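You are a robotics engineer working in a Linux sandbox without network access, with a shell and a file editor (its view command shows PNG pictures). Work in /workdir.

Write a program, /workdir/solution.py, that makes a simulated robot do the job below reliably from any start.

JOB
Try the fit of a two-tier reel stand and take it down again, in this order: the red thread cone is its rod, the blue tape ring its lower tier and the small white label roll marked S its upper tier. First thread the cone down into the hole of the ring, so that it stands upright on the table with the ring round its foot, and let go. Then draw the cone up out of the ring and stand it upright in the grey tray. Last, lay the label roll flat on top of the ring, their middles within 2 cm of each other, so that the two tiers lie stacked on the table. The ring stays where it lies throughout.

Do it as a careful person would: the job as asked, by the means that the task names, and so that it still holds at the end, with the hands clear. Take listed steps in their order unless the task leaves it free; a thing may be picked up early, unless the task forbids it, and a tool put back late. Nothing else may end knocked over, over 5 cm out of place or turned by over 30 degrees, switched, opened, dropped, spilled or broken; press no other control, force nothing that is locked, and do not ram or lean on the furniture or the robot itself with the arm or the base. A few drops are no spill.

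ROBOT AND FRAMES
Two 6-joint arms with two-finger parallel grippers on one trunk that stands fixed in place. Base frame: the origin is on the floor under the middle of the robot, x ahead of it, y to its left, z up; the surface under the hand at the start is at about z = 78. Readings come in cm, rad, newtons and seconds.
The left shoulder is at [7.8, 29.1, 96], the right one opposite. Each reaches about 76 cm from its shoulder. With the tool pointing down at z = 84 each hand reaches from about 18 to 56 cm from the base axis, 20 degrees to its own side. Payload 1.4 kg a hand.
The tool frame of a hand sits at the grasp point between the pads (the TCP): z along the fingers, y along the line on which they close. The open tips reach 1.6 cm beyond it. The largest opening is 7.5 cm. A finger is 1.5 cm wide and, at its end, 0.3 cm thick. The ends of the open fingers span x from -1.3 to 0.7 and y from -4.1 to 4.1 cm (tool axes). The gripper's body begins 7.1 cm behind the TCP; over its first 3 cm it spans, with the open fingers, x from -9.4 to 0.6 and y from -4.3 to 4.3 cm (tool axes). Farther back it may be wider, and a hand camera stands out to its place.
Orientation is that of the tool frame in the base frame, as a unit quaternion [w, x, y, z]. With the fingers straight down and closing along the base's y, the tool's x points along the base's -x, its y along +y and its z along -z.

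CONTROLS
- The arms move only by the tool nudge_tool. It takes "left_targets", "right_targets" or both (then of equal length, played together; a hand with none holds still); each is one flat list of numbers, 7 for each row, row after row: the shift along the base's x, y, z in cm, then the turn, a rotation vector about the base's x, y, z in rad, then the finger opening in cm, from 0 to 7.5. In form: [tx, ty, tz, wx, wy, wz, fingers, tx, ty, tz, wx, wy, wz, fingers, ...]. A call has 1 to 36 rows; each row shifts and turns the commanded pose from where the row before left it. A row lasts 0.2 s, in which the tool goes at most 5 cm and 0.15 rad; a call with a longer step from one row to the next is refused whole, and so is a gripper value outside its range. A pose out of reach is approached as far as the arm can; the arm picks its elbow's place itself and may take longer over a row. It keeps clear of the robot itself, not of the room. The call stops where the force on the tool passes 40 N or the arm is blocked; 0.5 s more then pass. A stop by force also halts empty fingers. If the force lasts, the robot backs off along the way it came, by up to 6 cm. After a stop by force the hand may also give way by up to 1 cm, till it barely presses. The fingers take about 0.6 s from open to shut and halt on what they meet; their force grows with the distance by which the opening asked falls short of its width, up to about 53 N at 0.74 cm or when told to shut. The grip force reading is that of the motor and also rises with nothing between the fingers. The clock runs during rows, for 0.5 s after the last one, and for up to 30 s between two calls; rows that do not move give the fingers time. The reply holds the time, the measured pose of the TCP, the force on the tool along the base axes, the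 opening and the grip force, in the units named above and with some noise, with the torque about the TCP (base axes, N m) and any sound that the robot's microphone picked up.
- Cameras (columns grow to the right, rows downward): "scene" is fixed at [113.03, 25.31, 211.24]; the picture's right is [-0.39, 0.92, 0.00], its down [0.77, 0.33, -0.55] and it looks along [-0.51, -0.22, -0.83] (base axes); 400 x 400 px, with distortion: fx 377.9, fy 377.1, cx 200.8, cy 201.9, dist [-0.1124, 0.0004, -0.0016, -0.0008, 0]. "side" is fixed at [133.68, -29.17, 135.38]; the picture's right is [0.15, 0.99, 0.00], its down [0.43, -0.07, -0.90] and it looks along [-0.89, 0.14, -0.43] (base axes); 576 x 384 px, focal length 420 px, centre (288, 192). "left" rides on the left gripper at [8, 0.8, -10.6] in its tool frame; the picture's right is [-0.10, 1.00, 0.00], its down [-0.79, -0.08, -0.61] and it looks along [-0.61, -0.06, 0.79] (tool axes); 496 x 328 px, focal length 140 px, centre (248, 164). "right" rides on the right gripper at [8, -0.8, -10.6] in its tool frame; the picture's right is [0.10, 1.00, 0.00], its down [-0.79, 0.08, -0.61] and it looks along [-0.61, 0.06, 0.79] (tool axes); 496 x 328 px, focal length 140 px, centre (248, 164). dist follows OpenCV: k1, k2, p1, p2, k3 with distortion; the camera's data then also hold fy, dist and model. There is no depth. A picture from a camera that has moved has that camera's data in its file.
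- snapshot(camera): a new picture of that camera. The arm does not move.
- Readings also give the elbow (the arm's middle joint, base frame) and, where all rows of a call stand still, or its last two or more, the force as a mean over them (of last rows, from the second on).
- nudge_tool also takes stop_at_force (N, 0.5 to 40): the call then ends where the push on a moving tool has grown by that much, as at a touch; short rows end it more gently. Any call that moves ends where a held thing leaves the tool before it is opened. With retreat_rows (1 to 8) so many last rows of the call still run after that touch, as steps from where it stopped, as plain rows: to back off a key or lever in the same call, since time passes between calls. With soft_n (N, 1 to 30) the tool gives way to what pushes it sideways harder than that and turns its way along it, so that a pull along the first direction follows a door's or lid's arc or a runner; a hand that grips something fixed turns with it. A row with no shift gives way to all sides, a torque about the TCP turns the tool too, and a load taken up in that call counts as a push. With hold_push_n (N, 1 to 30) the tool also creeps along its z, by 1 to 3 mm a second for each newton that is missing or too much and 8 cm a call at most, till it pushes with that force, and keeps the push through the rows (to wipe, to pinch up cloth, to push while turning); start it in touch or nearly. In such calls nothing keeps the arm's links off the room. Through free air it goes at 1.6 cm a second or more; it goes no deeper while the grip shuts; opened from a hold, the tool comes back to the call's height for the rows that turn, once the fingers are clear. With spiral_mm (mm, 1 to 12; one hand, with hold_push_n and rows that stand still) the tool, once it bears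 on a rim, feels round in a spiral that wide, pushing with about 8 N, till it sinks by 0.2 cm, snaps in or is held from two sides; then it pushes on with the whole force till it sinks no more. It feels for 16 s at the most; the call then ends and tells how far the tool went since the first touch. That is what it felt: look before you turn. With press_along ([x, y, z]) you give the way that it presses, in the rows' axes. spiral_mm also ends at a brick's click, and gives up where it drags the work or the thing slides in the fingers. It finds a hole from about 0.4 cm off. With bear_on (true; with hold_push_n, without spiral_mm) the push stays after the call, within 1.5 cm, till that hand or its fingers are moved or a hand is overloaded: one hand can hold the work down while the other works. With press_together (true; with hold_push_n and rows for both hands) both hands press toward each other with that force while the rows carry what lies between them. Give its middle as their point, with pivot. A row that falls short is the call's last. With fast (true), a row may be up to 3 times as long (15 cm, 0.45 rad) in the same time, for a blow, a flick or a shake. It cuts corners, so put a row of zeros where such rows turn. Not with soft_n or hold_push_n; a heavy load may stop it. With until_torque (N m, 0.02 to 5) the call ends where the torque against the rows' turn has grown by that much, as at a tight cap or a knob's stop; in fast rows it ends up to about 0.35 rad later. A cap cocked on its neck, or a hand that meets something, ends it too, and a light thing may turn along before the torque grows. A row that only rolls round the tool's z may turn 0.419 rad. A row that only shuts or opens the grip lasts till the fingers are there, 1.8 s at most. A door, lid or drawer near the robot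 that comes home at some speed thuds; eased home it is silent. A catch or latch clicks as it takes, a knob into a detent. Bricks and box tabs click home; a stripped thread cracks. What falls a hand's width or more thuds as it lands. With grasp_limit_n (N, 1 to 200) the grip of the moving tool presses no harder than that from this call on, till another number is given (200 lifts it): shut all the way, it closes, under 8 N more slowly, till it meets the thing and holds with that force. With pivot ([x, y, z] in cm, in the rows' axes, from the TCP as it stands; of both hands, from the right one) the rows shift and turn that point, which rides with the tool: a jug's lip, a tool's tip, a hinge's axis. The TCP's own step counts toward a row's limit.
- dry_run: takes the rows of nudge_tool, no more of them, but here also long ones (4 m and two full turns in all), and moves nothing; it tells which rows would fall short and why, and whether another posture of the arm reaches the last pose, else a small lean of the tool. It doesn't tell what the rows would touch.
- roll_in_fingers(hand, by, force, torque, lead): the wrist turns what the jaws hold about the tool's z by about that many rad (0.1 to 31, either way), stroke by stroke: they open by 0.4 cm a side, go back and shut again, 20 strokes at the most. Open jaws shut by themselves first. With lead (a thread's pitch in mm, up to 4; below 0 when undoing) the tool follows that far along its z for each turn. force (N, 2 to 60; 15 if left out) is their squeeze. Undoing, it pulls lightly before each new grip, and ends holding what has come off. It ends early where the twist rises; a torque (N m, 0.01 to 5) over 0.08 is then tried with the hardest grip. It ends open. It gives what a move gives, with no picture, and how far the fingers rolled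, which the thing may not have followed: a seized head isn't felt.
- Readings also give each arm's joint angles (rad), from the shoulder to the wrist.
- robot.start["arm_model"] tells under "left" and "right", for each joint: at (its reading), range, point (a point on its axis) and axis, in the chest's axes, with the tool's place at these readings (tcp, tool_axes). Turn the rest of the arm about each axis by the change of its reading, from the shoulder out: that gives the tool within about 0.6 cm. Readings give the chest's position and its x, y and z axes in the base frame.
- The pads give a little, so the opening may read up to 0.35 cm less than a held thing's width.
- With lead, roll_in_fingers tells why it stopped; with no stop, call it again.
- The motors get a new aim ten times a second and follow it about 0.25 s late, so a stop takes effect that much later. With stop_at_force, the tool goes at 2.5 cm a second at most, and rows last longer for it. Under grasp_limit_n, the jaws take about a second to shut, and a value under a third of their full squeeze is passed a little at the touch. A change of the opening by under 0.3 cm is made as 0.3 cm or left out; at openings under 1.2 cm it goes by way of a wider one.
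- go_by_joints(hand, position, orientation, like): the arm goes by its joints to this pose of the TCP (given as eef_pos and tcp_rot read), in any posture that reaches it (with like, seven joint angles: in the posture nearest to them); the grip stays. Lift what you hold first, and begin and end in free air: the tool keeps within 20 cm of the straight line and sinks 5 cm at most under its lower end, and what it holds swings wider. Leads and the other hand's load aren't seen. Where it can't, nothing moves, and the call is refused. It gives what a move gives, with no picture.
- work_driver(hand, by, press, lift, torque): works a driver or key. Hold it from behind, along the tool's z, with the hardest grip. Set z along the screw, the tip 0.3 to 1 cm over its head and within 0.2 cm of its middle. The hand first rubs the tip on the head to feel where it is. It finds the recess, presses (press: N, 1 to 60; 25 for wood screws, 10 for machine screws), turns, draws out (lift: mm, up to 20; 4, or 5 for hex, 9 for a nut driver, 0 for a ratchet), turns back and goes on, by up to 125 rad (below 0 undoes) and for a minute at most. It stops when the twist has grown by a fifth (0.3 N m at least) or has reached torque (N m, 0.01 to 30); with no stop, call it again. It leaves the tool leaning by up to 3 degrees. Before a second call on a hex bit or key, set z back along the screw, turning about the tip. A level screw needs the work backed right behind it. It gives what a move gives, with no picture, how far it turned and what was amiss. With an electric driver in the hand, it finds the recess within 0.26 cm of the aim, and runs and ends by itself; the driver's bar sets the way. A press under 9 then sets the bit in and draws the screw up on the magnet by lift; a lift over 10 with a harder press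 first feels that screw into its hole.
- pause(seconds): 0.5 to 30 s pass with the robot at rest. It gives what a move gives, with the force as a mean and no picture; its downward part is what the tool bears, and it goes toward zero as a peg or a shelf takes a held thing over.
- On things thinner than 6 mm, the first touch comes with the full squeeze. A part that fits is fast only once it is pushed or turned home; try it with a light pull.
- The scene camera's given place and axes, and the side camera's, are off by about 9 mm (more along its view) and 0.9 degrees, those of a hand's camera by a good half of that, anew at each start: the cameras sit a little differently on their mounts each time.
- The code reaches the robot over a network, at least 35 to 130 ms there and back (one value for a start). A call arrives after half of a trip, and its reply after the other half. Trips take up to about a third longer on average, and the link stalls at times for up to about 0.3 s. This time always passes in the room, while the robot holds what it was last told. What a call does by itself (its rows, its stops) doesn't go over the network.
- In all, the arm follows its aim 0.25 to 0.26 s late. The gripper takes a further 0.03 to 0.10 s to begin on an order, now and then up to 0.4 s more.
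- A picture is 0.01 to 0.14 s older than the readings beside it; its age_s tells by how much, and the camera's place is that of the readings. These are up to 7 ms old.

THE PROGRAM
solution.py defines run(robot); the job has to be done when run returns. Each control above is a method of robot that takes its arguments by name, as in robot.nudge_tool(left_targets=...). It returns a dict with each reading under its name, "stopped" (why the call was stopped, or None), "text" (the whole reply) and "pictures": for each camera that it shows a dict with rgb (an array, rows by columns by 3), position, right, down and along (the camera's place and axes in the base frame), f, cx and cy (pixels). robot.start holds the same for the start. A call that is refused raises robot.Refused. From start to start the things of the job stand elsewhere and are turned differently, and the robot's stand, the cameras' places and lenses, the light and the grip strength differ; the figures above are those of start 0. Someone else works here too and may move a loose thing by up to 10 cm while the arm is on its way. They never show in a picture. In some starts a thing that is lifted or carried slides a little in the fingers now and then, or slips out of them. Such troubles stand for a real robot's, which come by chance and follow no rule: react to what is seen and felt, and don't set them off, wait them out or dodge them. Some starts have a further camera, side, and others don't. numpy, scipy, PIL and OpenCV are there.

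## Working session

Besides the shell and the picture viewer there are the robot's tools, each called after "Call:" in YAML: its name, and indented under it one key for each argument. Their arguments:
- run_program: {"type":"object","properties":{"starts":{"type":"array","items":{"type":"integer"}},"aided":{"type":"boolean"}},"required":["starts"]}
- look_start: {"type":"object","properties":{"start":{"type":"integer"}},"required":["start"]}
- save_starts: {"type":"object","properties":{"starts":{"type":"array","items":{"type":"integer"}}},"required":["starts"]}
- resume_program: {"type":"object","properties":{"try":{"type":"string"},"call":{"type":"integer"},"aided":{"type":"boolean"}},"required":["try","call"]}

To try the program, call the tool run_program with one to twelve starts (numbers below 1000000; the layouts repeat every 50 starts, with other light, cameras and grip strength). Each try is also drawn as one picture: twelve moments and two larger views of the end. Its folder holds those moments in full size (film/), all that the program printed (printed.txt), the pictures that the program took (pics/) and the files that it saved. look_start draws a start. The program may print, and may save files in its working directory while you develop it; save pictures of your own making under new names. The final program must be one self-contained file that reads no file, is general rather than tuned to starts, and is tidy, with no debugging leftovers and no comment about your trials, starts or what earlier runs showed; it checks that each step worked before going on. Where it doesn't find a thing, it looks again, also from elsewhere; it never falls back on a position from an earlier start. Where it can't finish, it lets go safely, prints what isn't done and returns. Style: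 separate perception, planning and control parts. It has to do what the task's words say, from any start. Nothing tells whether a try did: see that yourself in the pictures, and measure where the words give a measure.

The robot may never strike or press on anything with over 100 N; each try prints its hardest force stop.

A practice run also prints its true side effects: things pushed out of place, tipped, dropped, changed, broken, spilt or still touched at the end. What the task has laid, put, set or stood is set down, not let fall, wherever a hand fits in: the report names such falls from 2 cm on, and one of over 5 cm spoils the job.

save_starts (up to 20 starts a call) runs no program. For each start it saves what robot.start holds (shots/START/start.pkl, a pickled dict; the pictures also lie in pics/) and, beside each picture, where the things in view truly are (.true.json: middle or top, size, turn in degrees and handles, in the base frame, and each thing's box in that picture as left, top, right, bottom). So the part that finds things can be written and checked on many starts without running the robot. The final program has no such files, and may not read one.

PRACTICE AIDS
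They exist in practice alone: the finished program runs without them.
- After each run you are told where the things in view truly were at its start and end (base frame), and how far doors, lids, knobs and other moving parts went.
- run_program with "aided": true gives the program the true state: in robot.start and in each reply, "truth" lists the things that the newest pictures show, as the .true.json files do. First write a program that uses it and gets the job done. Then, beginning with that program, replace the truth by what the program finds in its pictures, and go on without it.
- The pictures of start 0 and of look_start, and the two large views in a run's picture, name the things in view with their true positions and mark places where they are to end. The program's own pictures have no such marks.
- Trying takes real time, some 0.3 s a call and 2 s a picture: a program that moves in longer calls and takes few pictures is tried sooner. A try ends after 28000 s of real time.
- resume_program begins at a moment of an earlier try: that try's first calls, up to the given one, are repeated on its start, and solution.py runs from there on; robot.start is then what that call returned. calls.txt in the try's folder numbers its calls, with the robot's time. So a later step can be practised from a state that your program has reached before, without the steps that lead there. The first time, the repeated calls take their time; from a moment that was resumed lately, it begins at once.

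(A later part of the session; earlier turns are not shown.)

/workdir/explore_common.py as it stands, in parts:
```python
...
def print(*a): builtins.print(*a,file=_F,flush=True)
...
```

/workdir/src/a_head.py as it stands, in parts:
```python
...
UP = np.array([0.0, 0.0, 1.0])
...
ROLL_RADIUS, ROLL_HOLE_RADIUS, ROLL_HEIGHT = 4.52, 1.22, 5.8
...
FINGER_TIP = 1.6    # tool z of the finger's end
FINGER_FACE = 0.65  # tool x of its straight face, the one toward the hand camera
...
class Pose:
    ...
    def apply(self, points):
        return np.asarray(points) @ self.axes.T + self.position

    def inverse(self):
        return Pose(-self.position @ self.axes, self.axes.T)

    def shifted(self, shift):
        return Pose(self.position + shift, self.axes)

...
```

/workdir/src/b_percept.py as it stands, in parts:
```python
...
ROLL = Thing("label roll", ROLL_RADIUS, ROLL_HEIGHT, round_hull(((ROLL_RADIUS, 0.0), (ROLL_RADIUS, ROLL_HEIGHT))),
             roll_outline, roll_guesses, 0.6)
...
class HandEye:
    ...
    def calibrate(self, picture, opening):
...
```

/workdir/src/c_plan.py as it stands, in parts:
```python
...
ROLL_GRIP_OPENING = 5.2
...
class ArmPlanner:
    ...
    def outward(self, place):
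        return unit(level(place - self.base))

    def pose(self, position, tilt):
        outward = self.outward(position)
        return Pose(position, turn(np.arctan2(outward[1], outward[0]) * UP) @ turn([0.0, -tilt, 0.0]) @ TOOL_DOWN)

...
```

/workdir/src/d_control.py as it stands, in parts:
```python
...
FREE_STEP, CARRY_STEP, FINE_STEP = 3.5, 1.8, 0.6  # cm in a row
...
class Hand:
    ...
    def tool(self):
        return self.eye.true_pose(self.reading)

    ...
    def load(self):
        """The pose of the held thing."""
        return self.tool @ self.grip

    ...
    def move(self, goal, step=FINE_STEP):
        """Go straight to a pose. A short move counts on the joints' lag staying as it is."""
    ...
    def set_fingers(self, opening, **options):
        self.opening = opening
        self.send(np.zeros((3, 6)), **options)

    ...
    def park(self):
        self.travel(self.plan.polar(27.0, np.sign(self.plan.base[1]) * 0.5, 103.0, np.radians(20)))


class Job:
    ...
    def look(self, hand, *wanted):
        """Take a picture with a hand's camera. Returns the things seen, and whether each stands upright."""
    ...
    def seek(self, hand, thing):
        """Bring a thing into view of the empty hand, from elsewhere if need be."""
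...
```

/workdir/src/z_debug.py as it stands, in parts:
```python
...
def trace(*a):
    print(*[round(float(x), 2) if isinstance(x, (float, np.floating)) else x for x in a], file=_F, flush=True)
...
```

```bash
cd /workdir && cat src/c_plan.py src/d_control.py src/z_debug.py build.sh
```

```text
# ---------------------------------------------------------------------------------------------- planning

TOOL_DOWN = np.diag([-1.0, 1.0, -1.0])
WRIST_IN_TOOL = np.array([-4.4, 0.0, -24.0])
SHOULDER_OFFSET, SHOULDER_Z = 2.0, 96.0
WRIST_REACH = 50.4                       # from the shoulder, with the elbow still a little bent
TILTS = np.radians(np.arange(28, 57))    # of the tool, outward from straight down
TRAVEL_Z = 98.0
CLEARANCE = 1.6                          # under a carried thing
CONE_GRIP_HEIGHT = 8.4
ROLL_GRIP_OPENING = 5.2
FINGER_SPAN_IN_HOLE = 1.85


class ArmPlanner:
    """Poses for one arm. The tool leans away from the arm's base, so that the fingers close level."""

    def __init__(self, base, eye):
        self.base, self.eye = level(np.array(base, float)), eye

    def outward(self, place):
        return unit(level(place - self.base))

    def pose(self, position, tilt):
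        outward = self.outward(position)
        return Pose(position, turn(np.arctan2(outward[1], outward[0]) * UP) @ turn([0.0, -tilt, 0.0]) @ TOOL_DOWN)

    def polar(self, distance, bearing, z, tilt):
        return self.pose(self.base + [distance * np.cos(bearing), distance * np.sin(bearing), z], tilt)

    def reaches(self, pose):
        wrist = self.eye.reading_for(pose).apply(WRIST_IN_TOOL)
        return np.hypot(norm(level(wrist - self.base)) - SHOULDER_OFFSET, wrist[2] - SHOULDER_Z) < WRIST_REACH

    def tilt_for(self, positions):
        """The least tilt with which the hand reaches all these positions."""
        return next((tilt for tilt in TILTS if all(self.reaches(self.pose(p, tilt)) for p in positions)), TILTS[-1])

    def lookout(self, place, back=11.0, z=TRAVEL_Z):
        position = at_height(place - back * self.outward(place), z)
        return self.pose(position, max(self.tilt_for([position]), np.radians(30)))

    def cone_grip(self, cone, tilt):
        return self.pose(cone.position + CONE_GRIP_HEIGHT * cone.axis + 0.2 * self.outward(cone.position), tilt)

    def roll_grip(self, roll, tilt):
        """One finger in the core hole, as deep as its wedge allows, and the other outside the wall."""
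        depth, corner_ahead = finger_in_hole(tilt)
        hole = roll.apply([0.0, 0.0, ROLL_HEIGHT])
        axes = turn(turn_between(UP, roll.axis)) @ self.pose(hole, tilt).axes
        corner = hole - depth * roll.axis + corner_ahead * np.cross(axes[:, 1], roll.axis)
        return Pose(corner - axes @ [FINGER_FACE, -(ROLL_GRIP_OPENING / 2 + 0.1), FINGER_TIP], axes)

    def carrying(self, grip, foot, tilt):
        """The tool pose that brings a held thing's foot to this place; grip is its pose in the tool frame."""
        axes = self.pose(foot, tilt).axes
        slant = turn_between(axes @ grip.axis, UP)
        axes = turn(unit(slant) * np.clip(norm(slant) - 0.02, 0.0, 0.2)) @ axes
        return Pose(foot - axes @ grip.position, axes)


def finger_in_hole(tilt):
    """How deep the lowest corner of a tilted finger goes into the roll's hole, and how far ahead of its middle."""
    ahead = 1.0 * np.cos(tilt)
    depth = min((FINGER_SPAN_IN_HOLE - ahead) / np.tan(tilt), 1.65)
    return depth, (depth * np.tan(tilt) - ahead) / 2


def carry_height(thing, start, end, poses):
    """The lowest height of a carried thing's foot that clears all that stands along its way."""
    way = level(start + np.linspace(0, 1, 40)[:, None] * (end - start))
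    top = TABLE_Z
    for other, pose in poses.items():
        local = np.abs(pose.inverse().apply(way + pose.position[2] * UP)[:, :2])
        if other.is_round:
            gap = np.linalg.norm(local, axis=1) - other.radius
        else:
            gap = np.linalg.norm(np.maximum(local - TRAY_HALF, 0.0), axis=1)
        if other is not thing and gap.min() < thing.radius + 2.5:
            top = max(top, pose.position[2] + other.height)
    return top + CLEARANCE


def eased_shares(distance, angle, step):
    """Shares of a move for its rows, with a gentle start and end."""
    for count in range(1, 200):
        weights = np.minimum(np.minimum(np.arange(count) + 1, count - np.arange(count)), 3)
        shares = weights / weights.sum()
        if shares.max() * distance <= step and shares.max() * angle <= 0.1:
            break
    return shares


# ----------------------------------------------------------------------------------------------- control

FREE_STEP, CARRY_STEP, FINE_STEP = 3.5, 1.8, 0.6  # cm in a row
GUARD_FORCE = 28.0
MOST_ROWS = 36
ATTEMPTS = 6


class Hand:
    """One arm with its gripper and camera. Its poses are true ones, not those that the motors read."""

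    def __init__(self, robot, side):
        self.robot, self.side = robot, side
        self.reading, self.width = self.read(robot.start)
        self.eye = HandEye(robot.start["pictures"][side], self.reading)
        base = np.array(robot.start["arm_model"][side]["point"][0]) + robot.start["chest position"]
        self.plan = ArmPlanner(base, self.eye)
        self.opening = FULL_OPENING
        self.lead = np.zeros(6)  # of the command over the reading: the joints are soft and stick
        self.held = self.grip = None

    def read(self, reply):
        w, x, y, z = reply[self.side + "_tcp_rot"]
        pose = Pose(reply[self.side + "_eef_pos"], Rotation.from_quat([x, y, z, w]).as_matrix())
        return pose, reply[self.side + "_gripper_width"]

    @property
    def tool(self):
        return self.eye.true_pose(self.reading)

    @property
    def load(self):
        """The pose of the held thing."""
        return self.tool @ self.grip

    def way_to(self, reading):
        return np.append(reading.position - self.reading.position, turn_vector(reading.axes @ self.reading.axes.T))

    def send(self, steps, **options):
        """Play these shifts and turns of the command. Returns why the arm stopped, if it did."""
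        rows = [float(value) for step in steps for value in (*step, self.opening)]
        reply = self.robot.nudge_tool(**{self.side + "_targets": rows}, **options)
        reading, self.width = self.read(reply)
        moved = self.way_to(reading)
        self.eye.drift(norm(moved[:3]), norm(moved[3:]))
        self.reading = reading
        limit = np.array([1.5] * 3 + [0.05] * 3)
        self.lead = np.zeros(6) if reply["stopped"] else np.clip(self.lead + np.sum(steps, 0) - moved, -limit, limit)
        trace(" send", np.sum(steps, 0)[:3], "moved", moved[:3], "lead", self.lead[:3], "F", reply[self.side + "_wrist_force"], "w", self.width, reply[self.side + "_grasp_force"], reply["stopped"] or "", {k: v for k, v in reply.items() if "sound" in k or "heard" in k} or "", "t", reply["time_s"])  #DBG
        return reply["stopped"]

    def move(self, goal, step=FINE_STEP):
        """Go straight to a pose. A short move counts on the joints' lag staying as it is."""
        way = self.way_to(self.eye.reading_for(goal))
        if norm(way[:3]) > 6.0:
            way -= self.lead
        steps = eased_shares(norm(way[:3]), norm(way[3:]), step)[:, None] * way
        options = {"stop_at_force": GUARD_FORCE} if step <= FINE_STEP else {}
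        for first in range(0, len(steps), MOST_ROWS):
            stopped = self.send(steps[first:first + MOST_ROWS], **options)
            if stopped:
                raise Setback(stopped)

    def rise(self, z, step=FINE_STEP):
        if self.tool.position[2] < z - 0.3:
            self.move(Pose(at_height(self.tool.position, z), self.tool.axes), step)

    def travel(self, goal):
        """Take the empty hand to a pose, over all that stands on the table."""
        if self.tool.position[2] < TRAVEL_Z - 3.0 and norm(level(goal.position - self.tool.position)) > 8.0:
            self.move(self.plan.lookout(self.tool.position, back=3.0), CARRY_STEP)
        self.move(goal, FREE_STEP)

    def set_fingers(self, opening, **options):
        self.opening = opening
        self.send(np.zeros((3, 6)), **options)

    def picture(self):
        picture = self.robot.snapshot(camera=self.side)["pictures"][self.side]
        self.reading = self.eye.reading_of(picture)
        return picture

    def view(self):
        view = View(self.picture())
        view.camera = self.eye.camera(self.reading)
        return view.behind([self.tool.apply(part) for part in gripper_parts(self.width)])

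    def calibrate(self):
        """Hold the fingers up against the wall to see how the camera sits."""
        for bearing, tilt in ((0.0, 70), (-0.2, 80), (0.2, 62)):
            self.travel(self.plan.polar(42.0, bearing, 104.0, np.radians(tilt)))
            self.eye.calibrate(self.picture(), self.width)
            if self.eye.is_calibrated:
                return
        raise Failure(f"the {self.side} camera does not show the fingers")

    def park(self):
        self.travel(self.plan.polar(27.0, np.sign(self.plan.base[1]) * 0.5, 103.0, np.radians(20)))


class Job:
    def __init__(self, robot):
        self.robot = robot
        self.left, self.right = Hand(robot, "left"), Hand(robot, "right")
        self.table = Table()
        self.fixed_cameras = [name for name in ("side", "scene") if name in robot.start["pictures"]]
        for name in self.fixed_cameras:
            self.table.survey(robot.start["pictures"][name], THINGS)

    # Looking

    def look(self, hand, *wanted):
        """Take a picture with a hand's camera. Returns the things seen, and whether each stands upright."""
        view = hand.view()
        if hand.held:
            self.table.poses[hand.held] = hand.load
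        seen = self.table.observe(view, hand.eye, hand.reading, wanted, hand.held)
        if hand.held in seen:
            hand.grip = hand.tool.inverse() @ self.table.poses[hand.held]
        trace_look(self, hand, view, seen)  #DBG
        return seen

    def seek(self, hand, thing):
        """Bring a thing into view of the empty hand, from elsewhere if need be."""
        for bearing in (None, None, 0.0, -0.45, 0.45, -0.9, 0.9):
            if bearing is not None:
                hand.travel(hand.plan.polar(32.0, bearing, 104.0, np.radians(25)))
            elif thing in self.table.poses:
                hand.travel(hand.plan.lookout(self.table.poses[thing].position))
            if thing in self.look(hand, thing):
                return
            for name in self.fixed_cameras:
                self.table.survey(self.robot.snapshot(camera=name)["pictures"][name], [thing])
        raise Failure(f"the {thing.name} was not found")

    # Picking up

    def servo(self, hand, goal_now, tolerance, step):
        """Move till the hand is at a goal, which each call of goal_now takes from a new picture."""
        for _ in range(7):
            goal = goal_now()
            miss = goal.position - hand.tool.position
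            trace("miss", miss)  #DBG
            if norm(level(miss)) < tolerance and abs(miss[2]) < 1.5 * tolerance:
                return
            hand.move(goal, step)

    def approach(self, hand, thing, grip_for, stations):
        """Bring the open fingers to a thing by way of stations: (back, up, tolerance) from its grip pose."""
        def station(back, up):
            grip = grip_for(self.table.poses[thing])
            return grip.shifted(up * UP - back * hand.plan.outward(grip.position))

        def station_now(back, up, is_close):
            before = self.table.poses[thing].position
            if thing not in self.look(hand, thing):
                raise Setback(f"the {thing.name} is out of sight")
            if norm(self.table.poses[thing].position - before) > (1.5 if is_close else 3.5):
                raise Setback(f"the {thing.name} has moved")
            return station(back, up)

        for index, (back, up, tolerance) in enumerate(stations):
            hand.move(station(back, up), FINE_STEP if index else CARRY_STEP)
            self.servo(hand, lambda: station_now(back, up, index > 0), tolerance, FINE_STEP)

    def pick(self, hand, thing, tilt):
        if thing is CONE:
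            opening, force, widths = FULL_OPENING, 30.0, (3.8, 6.2)
            grip_for, stations = hand.plan.cone_grip, ((5.0, 4.5, 0.5), (0.0, 0.0, 0.3))
        else:
            opening, force, widths = ROLL_GRIP_OPENING, 45.0, (2.6, 4.4)
            depth = finger_in_hole(tilt)[0]
            grip_for, stations = hand.plan.roll_grip, ((2.0, 5.5, 0.6), (0.0, depth + 1.0, 0.17), (0.0, 0.0, 0.2))
        hand.set_fingers(opening)
        self.approach(hand, thing, lambda pose: grip_for(pose, tilt), stations)
        hand.set_fingers(0.0, grasp_limit_n=force)
        if not widths[0] < hand.width < widths[1]:
            raise Setback(f"the grip missed the {thing.name}")
        hand.held, hand.grip = thing, hand.tool.inverse() @ self.table.poses[thing]
        self.look(hand)

    # Setting down

    def hold_over(self, hand, base, z, tilt):
        """The pose that holds the load over the middle of a base, with its foot at this height."""
        return hand.plan.carrying(hand.grip, at_height(self.table.poses[base].position, z), tilt)

    def line_up(self, hand, base, z, tilt, tolerance):
        def goal_now():
            seen = self.look(hand, base)
            if hand.held not in seen:
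                raise Setback(f"the {hand.held.name} is not as it was in the hand")
            return self.hold_over(hand, base, z, tilt)

        self.servo(hand, goal_now, tolerance, FINE_STEP)

    def carry(self, hand, base, tilt):
        """Lift the load straight up and take it over the base."""
        thing, start = hand.held, hand.load.position
        z = carry_height(thing, start, self.table.poses[base].position, self.table.poses)
        for _ in range(8):
            if hand.load.position[2] > z - 0.3:
                break
            step_up = 1.2 if hand.load.position[2] < TABLE_Z + 1.5 else 6.0
            hand.move(hand.tool.shifted(at_height(start, min(z, hand.load.position[2] + step_up)) - hand.load.position))
            self.look(hand, base)
        hand.move(self.hold_over(hand, base, z, tilt), CARRY_STEP)
        self.line_up(hand, base, z, tilt, 0.6)

    def touch_down(self, hand, floor):
        for _ in range(5):
            gap = hand.load.position[2] - floor
            hand.move(hand.tool.shifted(-min(gap + 0.35, 1.5) * UP))
            self.look(hand)
            trace("gap", hand.load.position[2] - floor)  #DBG
            if hand.load.position[2] - floor < 0.15:
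                return
        raise Setback(f"the {hand.held.name} does not come down")

    def let_go(self, hand):
        """Open the fingers and draw them clear."""
        thing, hand.held = hand.held, None
        if thing is ROLL:
            hand.set_fingers(ROLL_GRIP_OPENING)
            hand.move(hand.tool.shifted(3.5 * UP - 0.3 * hand.plan.outward(hand.tool.position)))
        else:
            hand.set_fingers(FULL_OPENING)
            hand.move(hand.tool.shifted(-5.0 * hand.tool.axis))
        hand.move(hand.tool.shifted(4.0 * UP - 4.0 * hand.plan.outward(hand.tool.position)), CARRY_STEP)

    def put(self, hand, thing, base, floor, stages, is_done):
        """Take a thing and set it down in or on a base; stages are (height over the floor, tolerance)."""
        self.seek(hand, thing)
        if base not in self.table.poses:
            self.seek(hand, base)
        grip_height = CONE_GRIP_HEIGHT if thing is CONE else ROLL_HEIGHT
        tilt = hand.plan.tilt_for([at_height(self.table.poses[t].position, TABLE_Z + grip_height + 5.0)
                                   for t in (thing, base)])
        trace("== put", thing.name, base.name, "tilt", np.degrees(tilt))  #DBG
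        self.pick(hand, thing, tilt)
        self.carry(hand, base, tilt)
        for height, tolerance in stages:
            hand.move(self.hold_over(hand, base, floor + height, tilt))
            self.line_up(hand, base, floor + height, tilt, tolerance)
        self.touch_down(hand, floor)
        self.let_go(hand)
        self.robot.pause(seconds=1.0)
        self.look(hand, thing, base)

    def thread_cone(self):
        self.right.park()
        self.left.calibrate()
        self.put(self.left, CONE, RING, TABLE_Z, ((RING_HEIGHT + 0.7, 0.17), (RING_HEIGHT - 0.6, 0.2)), None)

    def stow_cone(self):
        self.put(self.left, CONE, TRAY, TABLE_Z + TRAY_FLOOR, ((1.2, 0.7),), None)
        self.left.park()

    def stack_roll(self):
        self.right.calibrate()
        self.put(self.right, ROLL, RING, TABLE_Z + RING_HEIGHT, ((0.9, 0.25),), None)
        self.right.park()


def run(robot):
    job = Job(robot)
    job.thread_cone()
    job.stow_cone()
    job.stack_roll()


# ================= development harness
import pickle, os, traceback
np.set_printoptions(precision=2, suppress=True, linewidth=200)
_F = open("out.txt", "w"); _LOG = []; _TRUTH = {}
_NAMES = {"thread cone": "thread cone", "tape ring": "masking tape", "label roll": "label roll", "tray": "label tray"}
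def trace(*a):
    print(*[round(float(x), 2) if isinstance(x, (float, np.floating)) else x for x in a], file=_F, flush=True)
def trace_look(job, hand, view, seen):
    txt = []
    for t, st in seen.items():
        p = job.table.poses[t]; tr = _TRUTH.get(_NAMES[t.name])
        s = f"{t.name.split()[-1]}{'' if st else '*'} {p.position}"
        if not st: s += f" ax{np.degrees(p.axis[:2]).round(1)}"
        if tr: s += f" T{tr.get('centre', tr.get('top'))[:2]} z{tr.get('foot_top_z', [0])[0]} t{tr.get('tilt')}"
        txt.append(s)
    trace(f"LOOK {len(_LOG)} {hand.side} tcp", hand.tool.position, "err", np.degrees(hand.eye.error[:3]).round(1), hand.eye.error[3], " | ".join(txt))
    im = np.ascontiguousarray(view.rgb[..., ::-1].astype(np.uint8)); im = cv2.resize(im, None, fx=2, fy=2, interpolation=cv2.INTER_CUBIC)
    for t in seen:
        p = job.table.poses[t]
        for u in view.project(p.apply(t.outline(p.inverse().apply(view.camera.position))[:, :3])):
            if abs(u).max() < 2000: cv2.circle(im, (int(u[0] * 2 + 1), int(u[1] * 2 + 1)), 1, (0, 255, 0), -1)
    cv2.imwrite(f"ov{len(_LOG):03d}.jpg", im[:480, 96:-96])
class _Proxy:
    def __init__(s, r): s._r = r; s.start = r.start; s.Refused = r.Refused; s._note(r.start)
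    def _note(s, r):
        for t in r.get("truth", []): _TRUTH[t["name"]] = t
    def __getattr__(s, n):
        def f(**k):
            r = getattr(s._r, n)(**k); _LOG.append((n, k, r)); s._note(r); return r
        return f
_run = run
def run(robot):
    try: _run(_Proxy(robot))
    except Exception: traceback.print_exc(file=_F); print(traceback.format_exc().splitlines()[-1][:200])
    finally: _F.flush(); pickle.dump((robot.start, _LOG), open("log.pkl", "wb"))
#!/bin/bash
cd /workdir
if [ "$1" = final ]; then cat src/a_head.py src/b_percept.py src/c_plan.py src/d_control.py | grep -v '#DBG' > solution.py
else cat src/a_head.py src/b_percept.py src/c_plan.py src/d_control.py src/z_debug.py > solution.py; fi
python3 -m py_compile solution.py
```

```bash
cd /workdir && tail -n +150 runs/007_start0/out.txt | grep -v "  saw\|   level" | cut -c1-260; cat runs/007_start0/printed.txt | tail -20
```

```text
LOOK 50 left tcp [40.83  1.35 86.33] err [-3.6  2.  -0.2] -0.35 cone [40.5   1.52 78.  ] T[40.8, 2.2] z78.0 t0 | ring [40.12  1.92 78.  ] T[40.5, 2.6] z78.0 t0
miss [-0.18  0.04  0.07]
 send [0. 0. 0.] moved [-0.22  0.05 -0.07] lead [-0.81  0.48 -0.38] F [-0.2, 0.7, 0.1] w 5.31 25.9   t 55.5
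LOOK 52 left tcp [40.55  1.43 86.26] err [-3.6  2.1 -0.2] -0.37 cone* [40.49  1.45 78.04] ax[-0.4  0.9] T[40.8, 2.2] z78.0 t0 | ring [40.11  1.91 78.  ] T[40.5, 2.6] z78.0 t0
 send [0.  0.  1.2] moved [-0.31  0.25  0.09] lead [-0.5   0.23  0.73] F [-0.3, 1.0, -2.8] w 5.3 25.9   t 57.0
LOOK 54 left tcp [40.2  1.7 86.3] err [-3.5  2.1 -0.2] -0.39 cone* [40.    1.94 78.1 ] ax[ 0.7 -1.2] T[40.4, 2.5] z78.0 t1 | ring [40.17  1.92 78.  ] T[40.5, 2.6] z78.0 t0
 send [ 0.49 -0.49  1.2 ] moved [ 0.59 -0.58  1.83] lead [-0.6   0.32  0.1 ] F [-3.1, 2.7, -1.9] w 5.3 31.5   t 59.0
LOOK 56 left tcp [40.74  1.16 88.12] err [-3.5  2.1 -0.2] -0.39 cone* [40.46  1.47 79.92] ax[ 0.9 -1. ] T[40.9, 2.0] z79.8 t1 | ring [40.14  1.92 78.  ] T[40.5, 2.5] z78.0 t0
 send [ 0.03 -0.02  3.68] moved [-0.07 -0.    2.62] lead [-0.5   0.3   1.15] F [1.0, 0.4, -3.8] w 5.3 31.5   t 61.7
LOOK 58 left tcp [40.66  1.23 90.68] err [-3.6  2.1 -0.2] -0.42 cone* [40.31  1.54 82.47] ax[ 0.5 -0.1] T[40.8, 2.0] z82.3 t2 | ring [40.19  1.94 78.  ] T[40.5, 2.5] z78.0 t0
 send [ 0.18 -0.09  1.13] moved [ 0.29 -0.27  1.37] lead [-0.61  0.48  0.92] F [-0.8, -0.2, -4.2] w 5.3 31.4   t 62.9
LOOK 60 left tcp [40.9   1.   92.03] err [-3.6  2.1 -0.2] -0.43 cone* [40.64  1.24 83.82] ax[-0.6  0.8] T[41.0, 1.8] z83.7 t2 | roll [ 49.8 -39.1  78. ] T[48.6, -39.3] z78.0 t0 | ring [40.17  1.91 78.  ] T[40.5, 2.5] z78.0 t0
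 send [10.92 36.31 -1.14] moved [10.8  35.69 -0.24] lead [-0.49  1.1   0.02] F [-5.3, -0.7, -2.1] w 5.3 31.0   t 68.4
LOOK 62 left tcp [51.68 36.71 91.79] err [-3.6  2.1 -0.2] -0.43 cone* [51.68 36.8  83.55] ax[-3.8 -0.8] T[51.3, 36.3] z83.5 t1 | tray [51.79 35.96 78.  ] T[51.5, 35.5] z0 tNone
miss [ 0.49 -0.75  0.05]
 send [ 0.49 -0.75  0.05] moved [ 0.59 -0.39  0.19] lead [-0.59  0.74 -0.12] F [-7.7, -0.8, -2.9] w 5.3 31.4   t 69.6
LOOK 64 left tcp [52.27 36.33 91.98] err [-3.6  2.1 -0.2] -0.43 cone* [51.88 36.35 83.73] ax[-1.1 -0.2] T[51.7, 36.2] z83.7 t2 | tray [51.78 35.71 78.  ] T[51.5, 35.5] z0 tNone
miss [-0.11 -0.62 -0.13]
 send [-0.11 -0.62 -0.13] moved [ 0.05 -0.53  0.04] lead [-0.76  0.65 -0.29] F [-1.5, 0.5, -1.9] w 5.3 31.1   t 70.6
LOOK 66 left tcp [52.31 35.81 92.02] err [-3.6  2.1 -0.2] -0.43 cone* [51.95 35.82 83.77] ax[-1.2 -0.2] T[51.8, 35.7] z83.7 t2 | tray [51.75 35.71 78.  ] T[51.5, 35.5] z0 tNone
miss [-0.18 -0.08 -0.17]
 send [-0.18 -0.08 -4.17] moved [-0.26 -0.17 -3.91] lead [-0.68  0.74 -0.55] F [0.1, 0.8, 0.4] w 5.3 31.3   t 73.2
LOOK 68 left tcp [52.08 35.65 88.15] err [-3.6  2.1 -0.2] -0.43 cone* [51.8  35.64 79.9 ] ax[-2.5  0.1] T[51.5, 35.5] z79.8 t2 | tray [51.8  35.71 78.  ] T[51.5, 35.5] z0 tNone
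miss [ 0.2   0.07 -0.31]
 send [ 0.   0.  -1.5] moved [ 0.03 -0.03 -1.51] lead [-0.71  0.77 -0.54] F [-0.5, 0.2, 0.1] w 5.3 31.6   t 74.8
LOOK 70 left tcp [52.1  35.64 86.65] err [-3.6  2.1 -0.2] -0.43 cone* [51.82 35.62 78.4 ] ax[-2.2  0.1] T[51.6, 35.5] z78.3 t2
gap 0.0
 send [0. 0. 0.] moved [ 0.19 -0.02  0.05] lead [-0.9   0.79 -0.59] F [0.6, -0.2, 1.7] w 7.49 0.0   t 76.2
 send [-2.16 -0.27  4.5 ] moved [-2.05 -0.31  3.65] lead [-1.01  0.82  0.26] F [4.5, 0.1, -0.5] w 7.49 0.1   t 79.1
 send [-3.97 -0.48  4.  ] moved [-3.69 -0.44  4.32] lead [-1.3   0.78 -0.06] F [4.9, 0.3, 1.4] w 7.49 0.0   t 80.8
LOOK 75 left tcp [46.54 34.91 94.94] err [-3.   2.9 -0.5] -0.13 cone [51.5  35.76 78.4 ] T[51.4, 35.4] z78.4 t0 | tray [51.45 35.81 78.  ] T[51.5, 35.5] z0 tNone
 send [-2.98 -0.36  3.06] moved [-3.18 -0.51  3.11] lead [-1.09  0.93 -0.11] F [4.2, 0.8, 1.2] w 7.49 0.0   t 83.9
 send [-12.56   7.6    5.06] moved [-12.61   7.4    4.95] lead [-1.05  1.13  0.  ] F [-1.5, -1.4, -4.6] w 7.49 0.1   t 85.9
 send [18.31 12.94  1.  ] moved [18.67 12.38  1.66] lead [ 0.05  0.22 -0.49] F [-0.5, 0.2, 2.0] w 7.5 0.0   t 88.8
mount [0.2  0.63 0.24] [-0.36  0.11  0.25] 0.96
 send [-8.93 -6.8  -6.  ] moved [-8.87 -6.35 -6.6 ] lead [-0.01 -0.23  0.11] F [-3.1, 1.1, -2.9] w 7.5 0.0   t 91.5
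LOOK 81 right tcp [ 39.03 -36.63  97.55] err [-1.4  2.   0.8] -0.36 roll [ 48.7  -39.55  78.  ] T[48.6, -39.3] z78.0 t0
== put label roll tape ring tilt 28.0
 send [0. 0. 0.] moved [0.01 0.04 0.06] lead [-0.02 -0.27  0.05] F [-3.5, 0.0, -1.7] w 5.2 0.0   t 92.9
 send [ 8.11  0.29 -8.29] moved [ 7.78  0.09 -8.19] lead [ 0.32 -0.07 -0.05] F [-4.3, -0.1, -0.5] w 5.2 0.1   t 95.2
LOOK 84 right tcp [ 46.87 -36.5   89.4 ] err [-1.3  2.3  0.8] -0.39 roll [ 48.73 -39.34  78.  ] T[48.6, -39.3] z78.0 t0
miss [ 0.29  0.15 -0.03]
 send [ 2.26 -0.16 -2.88] moved [ 2.19 -0.13 -2.8 ] lead [ 0.38 -0.09 -0.13] F [-5.5, 1.4, -0.3] w 5.2 0.0   t 97.7
LOOK 86 right tcp [ 49.08 -36.66  86.62] err [-1.3  2.6  0.8] -0.39 roll [ 48.69 -39.34  78.  ] T[48.6, -39.3] z78.0 t0
miss [ 0.01 -0.01 -0.1 ]
 send [ 0.01 -0.01 -2.75] moved [ 0.59 -0.1  -1.44] lead [-0.19 -0.   -1.43] F [0.6, -0.2, 8.8] w 5.18 0.1   t 99.8
LOOK 88 right tcp [ 49.7  -36.75  85.21] err [-1.3  2.7  0.4] -0.37 roll [ 48.69 -39.38  78.  ] T[48.6, -39.3] z78.0 t0
miss [-0.61  0.05 -1.34]
 send [-0.61  0.05 -1.34] moved [-0.09 -0.11 -0.09] lead [-0.71  0.15 -1.5 ] F [-1.5, 1.4, 12.8] w 5.18 0.2   t 101.2
LOOK 90 right tcp [ 49.61 -36.86  85.16] err [-1.4  2.7  0.2] -0.33 roll [ 48.6  -39.48  78.  ] T[48.6, -39.3] z78.0 t0
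miss [-0.6   0.05 -1.3 ]
 send [-0.6   0.05 -1.3 ] moved [ 0.01 -0.01 -0.12] lead [-1.32  0.22 -1.5 ] F [-5.2, 3.3, 17.3] w 5.18 0.0   t 102.6
LOOK 92 right tcp [ 49.61 -36.88  85.12] err [-1.5  2.7  0. ] -0.26 roll [ 48.55 -39.48  78.  ] T[48.6, -39.3] z78.0 t0
miss [-0.65  0.08 -1.25]
 send [-0.65  0.08 -1.25] moved [ 0.01 -0.01 -0.09] lead [-1.5   0.31 -1.5 ] F [-8.1, 3.1, 21.7] w 5.18 0.0   t 104.0
LOOK 94 right tcp [ 49.61 -36.88  85.11] err [-1.5  2.7 -0.1] -0.17 roll [ 48.52 -39.47  78.  ] T[48.6, -39.3] z78.0 t0
miss [-0.68  0.09 -1.24]
 send [-0.68  0.09 -1.24] moved [-0.02 -0.03 -0.08] lead [-1.5   0.42 -1.5 ] F [-10.1, 4.0, 24.7] w 5.18 0.1   t 105.5
LOOK 96 right tcp [ 49.61 -36.87  85.1 ] err [-1.5  2.7 -0.2] -0.08 roll [ 48.51 -39.45  78.  ] T[48.6, -39.3] z78.0 t0
miss [-0.68  0.09 -1.23]
 send [-0.68  0.09 -1.23] moved [-0.12 -0.03 -0.5 ] lead [-1.5   0.55 -1.5 ] F [-14.1, 4.0, 29.0] w 5.18 0.0   t 106.9
LOOK 98 right tcp [ 49.48 -36.89  84.89] err [-1.4  2.6 -0. ] 0.18 roll [ 48.43 -39.5   78.  ] T[48.6, -39.3] z78.0 t0
miss [-0.64  0.07 -1.02]
 send [-0.64  0.07 -1.02] moved [ 0.01 -0.01 -0.07] lead [-1.5   0.62 -1.5 ] F [-11.4, 6.4, 33.7] w 5.17 0.0   t 108.3
LOOK 100 right tcp [ 49.48 -36.92  84.98] err [-1.4  2.5 -0.1] 0.35 roll [ 48.44 -39.52  78.  ] T[48.6, -39.3] z78.0 t0
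miss [-0.63  0.07 -1.11]
 send [-0.63  0.07 -1.11] moved [-0.01 -0.02  0.94] lead [0. 0. 0.] F [-0.9, 1.6, 4.1] w 5.2 0.1 stopped in row 3 (right hand): the force on the tool passed its limit at 42 N (the readings are from after the stop); the commanded pose is now the measured one  t
Traceback (most recent call last):
  File "solution.py", line 999, in run
    try: _run(_Proxy(robot))
         ~~~~^^^^^^^^^^^^^^^
  File "solution.py", line 964, in run
    job.stack_roll()
    ~~~~~~~~~~~~~~^^
  File "solution.py", line 956, in stack_roll
    self.put(self.right, ROLL, RING, TABLE_Z + RING_HEIGHT, ((0.9, 0.25),), None)
    ~~~~~~~~^^^^^^^^^^^^^^^^^^^^^^^^^^^^^^^^^^^^^^^^^^^^^^^^^^^^^^^^^^^^^^^^^^^^^
  File "solution.py", line 935, in put
    self.pick(hand, thing, tilt)
    ~~~~~~~~~^^^^^^^^^^^^^^^^^^^
  File "solution.py", line 870, in pick
    self.approach(hand, thing, lambda pose: grip_for(pose, tilt), stations)
    ~~~~~~~~~~~~~^^^^^^^^^^^^^^^^^^^^^^^^^^^^^^^^^^^^^^^^^^^^^^^^^^^^^^^^^^
  File "solution.py", line 859, in approach
    self.servo(hand, lambda: station_now(back, up, index > 0), tolerance, FINE_STEP)
    ~~~~~~~~~~^^^^^^^^^^^^^^^^^^^^^^^^^^^^^^^^^^^^^^^^^^^^^^^^^^^^^^^^^^^^^^^^^^^^^^
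  File "solution.py", line 841, in servo
    hand.move(goal, step)
    ~~~~~~~~~^^^^^^^^^^^^
  File "solution.py", line 757, in move
    raise Setback(stopped)
<run_path>.Setback: stopped in row 3 (right hand): the force on the tool passed its limit at 42 N (the readings are from after the stop); the commanded pose is now the measured one
<run_path>.Setback: stopped in row 3 (right hand): the force on the tool passed its limit at 42 N (the readings are from after the stop); the commanded pose is now the measured one
```

View /workdir/runs/007_start0/film.png

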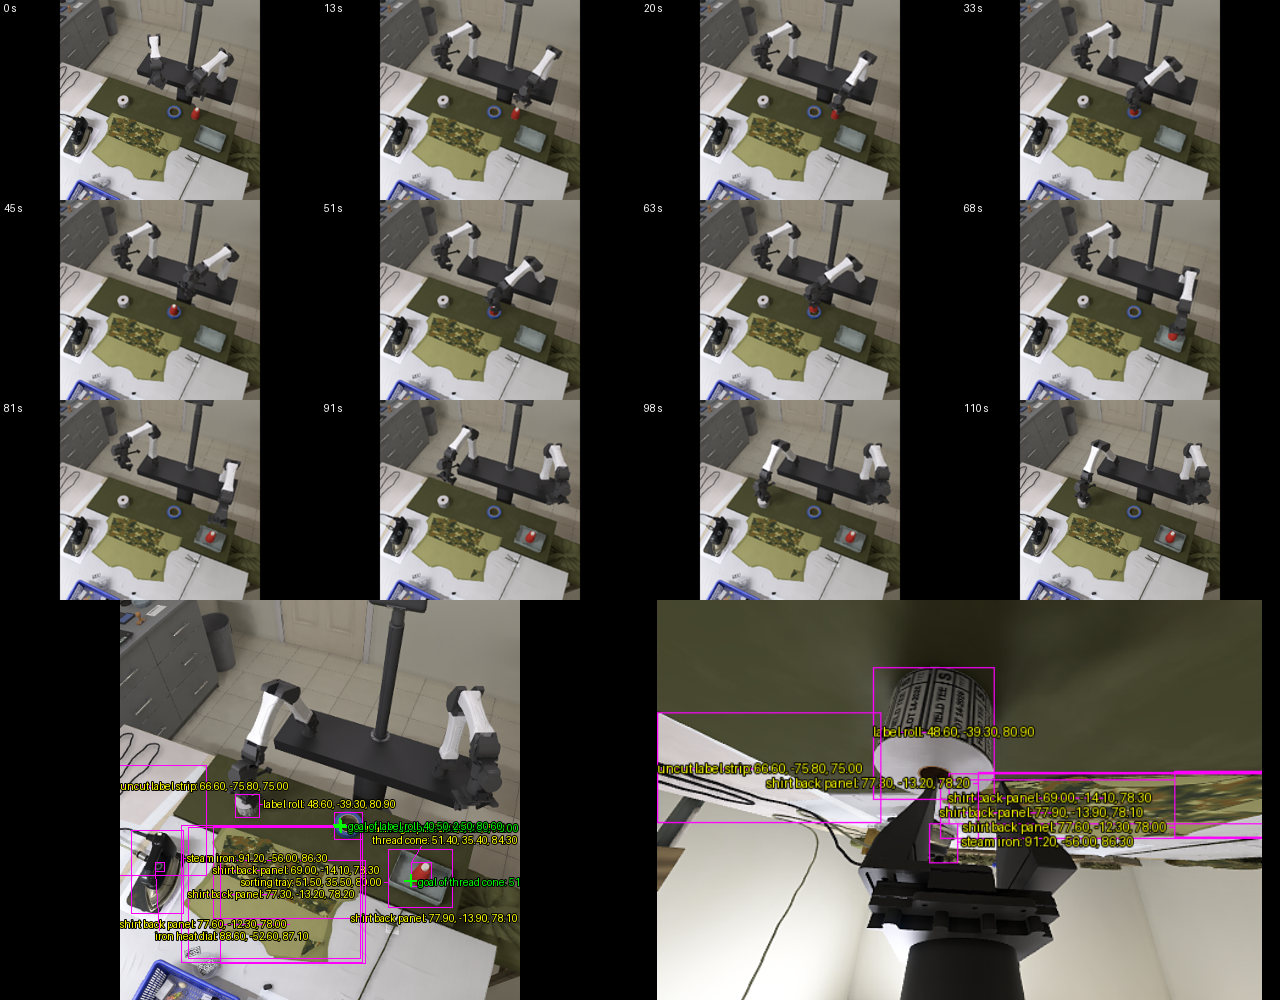

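```bash
cd /workdir && ls runs/007_start0/pics | tail -30 | tr '\n' ' '; cat > crop.py <<'E'
import sys,pickle,cv2,numpy as np
run=sys.argv[1]; x0,y0,x1,y1,sc=map(int,sys.argv[2:7]); ids=list(map(int,sys.argv[7:]))
st,log=pickle.load(open(f"{run}/log.pkl","rb"))
ims=[]
for i in ids:
    n,k,r=log[i-1]
    im=r["pictures"][k["camera"]]["rgb"][y0:y1,x0:x1,::-1]
    im=cv2.resize(np.ascontiguousarray(im),None,fx=sc,fy=sc,interpolation=cv2.INTER_CUBIC)
    cv2.putText(im,str(i),(5,20),0,0.7,(0,255,255),2); ims.append(im)
cols=2 if len(ims)>1 else 1
while len(ims)%cols: ims.append(ims[0]*0)
cv2.imwrite("v/c.png",np.vstack([np.hstack(ims[j:j+cols]) for j in range(0,len(ims),cols)]))
E
python3 crop.py runs/007_start0 180 70 320 190 5 86 88 92 100
```

```text
077_left.json 077_left.png 079_left.json 079_left.png 082_left.json 082_left.png 088_left.json 088_left.png 093_right.json 093_right.png 096_right.json 096_right.png 099_right.json 099_right.png 102_right.json 102_right.png 104_right.json 104_right.png 106_right.json 106_right.png 108_right.json 108_right.png 111_right.json 111_right.png 113_right.json 113_right.png 115_right.json 115_right.png 117_right.json 117_right.png 
```

View /workdir/v/c.png

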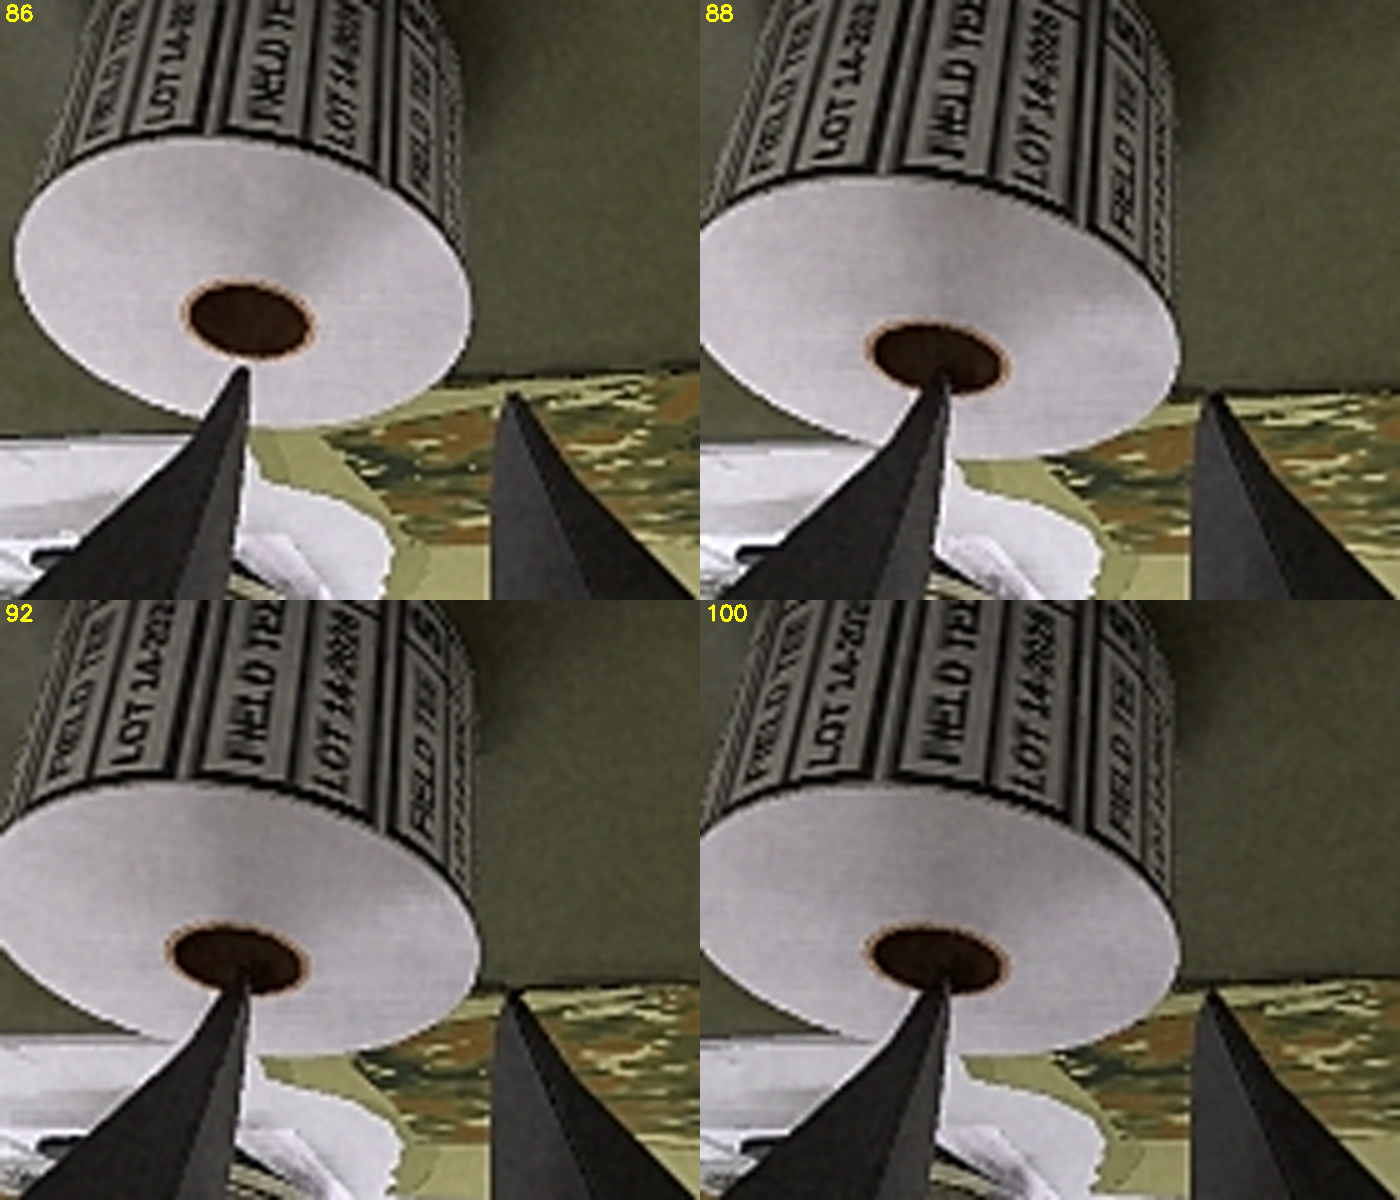

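```bash
cd /workdir && python3 - <<'E'
import json
t=json.load(open('shots/0/pics/000_scene.true.json'))
for x in (t if isinstance(t,list) else t.get('things',t)): 
    if any(k in x['name'] for k in ('roll','tape','cone','tray')): print(x)
E
cat > src/p_hole.py <<'E'

def run(robot):
    job = Job(robot)
    hand = job.right
    job.left.park()
    hand.calibrate()
    job.seek(hand, ROLL)
    tilt = np.radians(20)
    hand.set_fingers(ROLL_GRIP_OPENING)
    def goal(depth, ahead):
        roll = job.table.poses[ROLL]
        hole = roll.apply([0.0, 0.0, ROLL_HEIGHT])
        axes = hand.plan.pose(hole, tilt).axes
        corner = hole - depth * UP + ahead * np.cross(axes[:, 1], UP)
        return Pose(corner - axes @ [FINGER_FACE, -(ROLL_GRIP_OPENING / 2 + 0.1), FINGER_TIP], axes)
    def where():
        roll = job.table.poses[ROLL]
        c = hand.tool.apply([FINGER_FACE, -(hand.width / 2 + 0.1), FINGER_TIP]) - roll.apply([0, 0, ROLL_HEIGHT])
        o = hand.plan.outward(roll.position)
        trace("CORNER ahead %.2f left %.2f depth %.2f" % (c @ o, c @ np.cross(UP, o), -c[2]))
    hand.move(goal(-4, -0.5), CARRY_STEP); job.look(hand, ROLL); where()
    for d in (-2.5, -1.5, -0.8, -0.3, 0.2, 0.6, 1.0, 1.4, 1.7):
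        hand.move(goal(d, -0.5)); job.look(hand, ROLL); where()
        if hand.lead[2] < -1.2: break
    hand.set_fingers(0.0, grasp_limit_n=45)
    job.look(hand, ROLL); where()
    hand.held, hand.grip = ROLL, hand.tool.inverse() @ job.table.poses[ROLL]
    for _ in range(4):
        hand.move(hand.tool.shifted(1.5 * UP)); job.look(hand)
    robot.pause(seconds=5); job.look(hand)
    for _ in range(4):
        hand.move(hand.tool.shifted(-1.5 * UP)); job.look(hand)
    hand.set_fingers(ROLL_GRIP_OPENING)
    hand.move(hand.tool.shifted(4 * UP))
E
sed -i 's/"tray": "label tray"/"tray": "sorting tray"/' src/z_debug.py
cat > probe.sh <<'E'
#!/bin/bash
cd /workdir; cat src/a_head.py src/b_percept.py src/c_plan.py src/d_control.py $1 src/z_debug.py > solution.py; python3 -m py_compile solution.py
E
chmod +x probe.sh; ./probe.sh src/p_hole.py
```

```text
{'name': 'thread cone', 'centre': [36.8, 19.2, 83.9], 'size': [6.8, 6.8, 11.8], 'yaw': 40.0, 'tilt': 0, 'foot_top_z': [78.0, 89.8], 'box': [261, 215, 280, 240]}
{'name': 'label tray', 'top': [51.5, 35.5, 78.4], 'size': [19.4, 13.4], 'yaw': 87.0}
{'name': 'label roll', 'centre': [48.6, -39.3, 80.9], 'size': [8.9, 9.0, 5.8], 'yaw': -61.0, 'tilt': 0, 'foot_top_z': [78.0, 83.8], 'box': [115, 190, 139, 217]}
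{'name': 'masking tape', 'centre': [40.5, 2.6, 79.2], 'size': [11.2, 11.2, 2.5], 'yaw': -90.0, 'tilt': 0, 'foot_top_z': [78.0, 80.5], 'box': [214, 212, 242, 238]}
{'name': 'sorting tray', 'centre': [51.5, 35.5, 80.0], 'size': [20.0, 14.0, 4.0], 'yaw': 87.0, 'tilt': 0, 'foot_top_z': [78.0, 82.0], 'box': [268, 249, 332, 307]}
```

Call:
run_program:
  starts: [0]
  aided: true

```text
start 0: the program ran to its end; ended at 50 s after 48 calls; force stops 0; side effects: none; picture: runs/008_start0/film.png
truly, at the start (base frame, cm): thread cone middle [36.8, 19.2, 83.9], turned 40.0 degrees; olive table leaf top [41.5, -8.0, 78.0], turned -90.0 degrees; label tray top [51.5, 35.5, 78.4], turned 87.0 degrees; label roll middle [48.6, -39.3, 80.9], turned -61.0 degrees; masking tape middle [40.5, 2.6, 79.2], turned -90.0 degrees; sorting tray middle [51.5, 35.5, 80.0], turned 87.0 degrees; shirt back panel middle [69.0, -14.1, 78.3], its own corners [[59.4, 14.8, 78.3], [60.0, -42.5, 78.2], [63.8, -40.6, 78.4], [71.1, 2.0, 78.5]], 57% lying open
truly, at the end (base frame, cm): thread cone middle [36.8, 19.2, 83.9], turned 40.0 degrees; olive table leaf top [41.5, -8.0, 78.0], turned -90.0 degrees; label tray top [51.5, 35.5, 78.4], turned 87.0 degrees; label roll middle [47.9, -39.3, 80.9], turned -58.0 degrees; masking tape middle [40.5, 2.6, 79.2], turned -90.0 degrees; shirt back panel middle [69.0, -14.1, 78.3], its own corners [[59.4, 14.8, 78.3], [60.0, -42.5, 78.2], [63.8, -40.6, 78.4], [71.1, 2.0, 78.5]], 57% lying open; sorting tray middle [51.5, 35.5, 80.0], turned 87.0 degrees; shirt back panel middle [77.9, -13.9, 78.1], its own corners [[59.2, 15.6, 78.1], [60.1, -44.2, 78.0], [95.4, -41.1, 78.0], [93.1, 14.2, 78.1]], 100% lying open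; shirt back panel middle [77.3, -13.2, 78.2], its own corners [[58.4, 14.3, 78.2], [59.8, -41.2, 78.2], [94.6, -38.8, 78.2], [87.6, 6.3, 78.3]], 100% lying open; shirt back panel middle [77.6, -12.3, 78.0], its own corners [[57.9, 16.2, 78.0], [60.4, -42.3, 78.0], [95.4, -38.6, 78.0], [92.6, 16.3, 78.0]], 100% lying open; steam iron middle [91.2, -56.0, 86.3], turned 17.0 degrees; iron heat dial middle [88.6, -52.6, 87.1], turned to 180.0 degrees (shut 0.0, open 240.0); uncut label strip middle [66.6, -75.8, 75.0], its own corners [[36.5, -68.5, 75.0], [35.7, -74.3, 75.0], [96.7, -83.1, 75.0], [97.5, -77.3, 75.0]], 100% lying open
truly, parts that move: iron heat dial turns from 0 (shut) to 240 (open) degrees: 180 at the start, 180 to 180 on the way, 180 at the end
```

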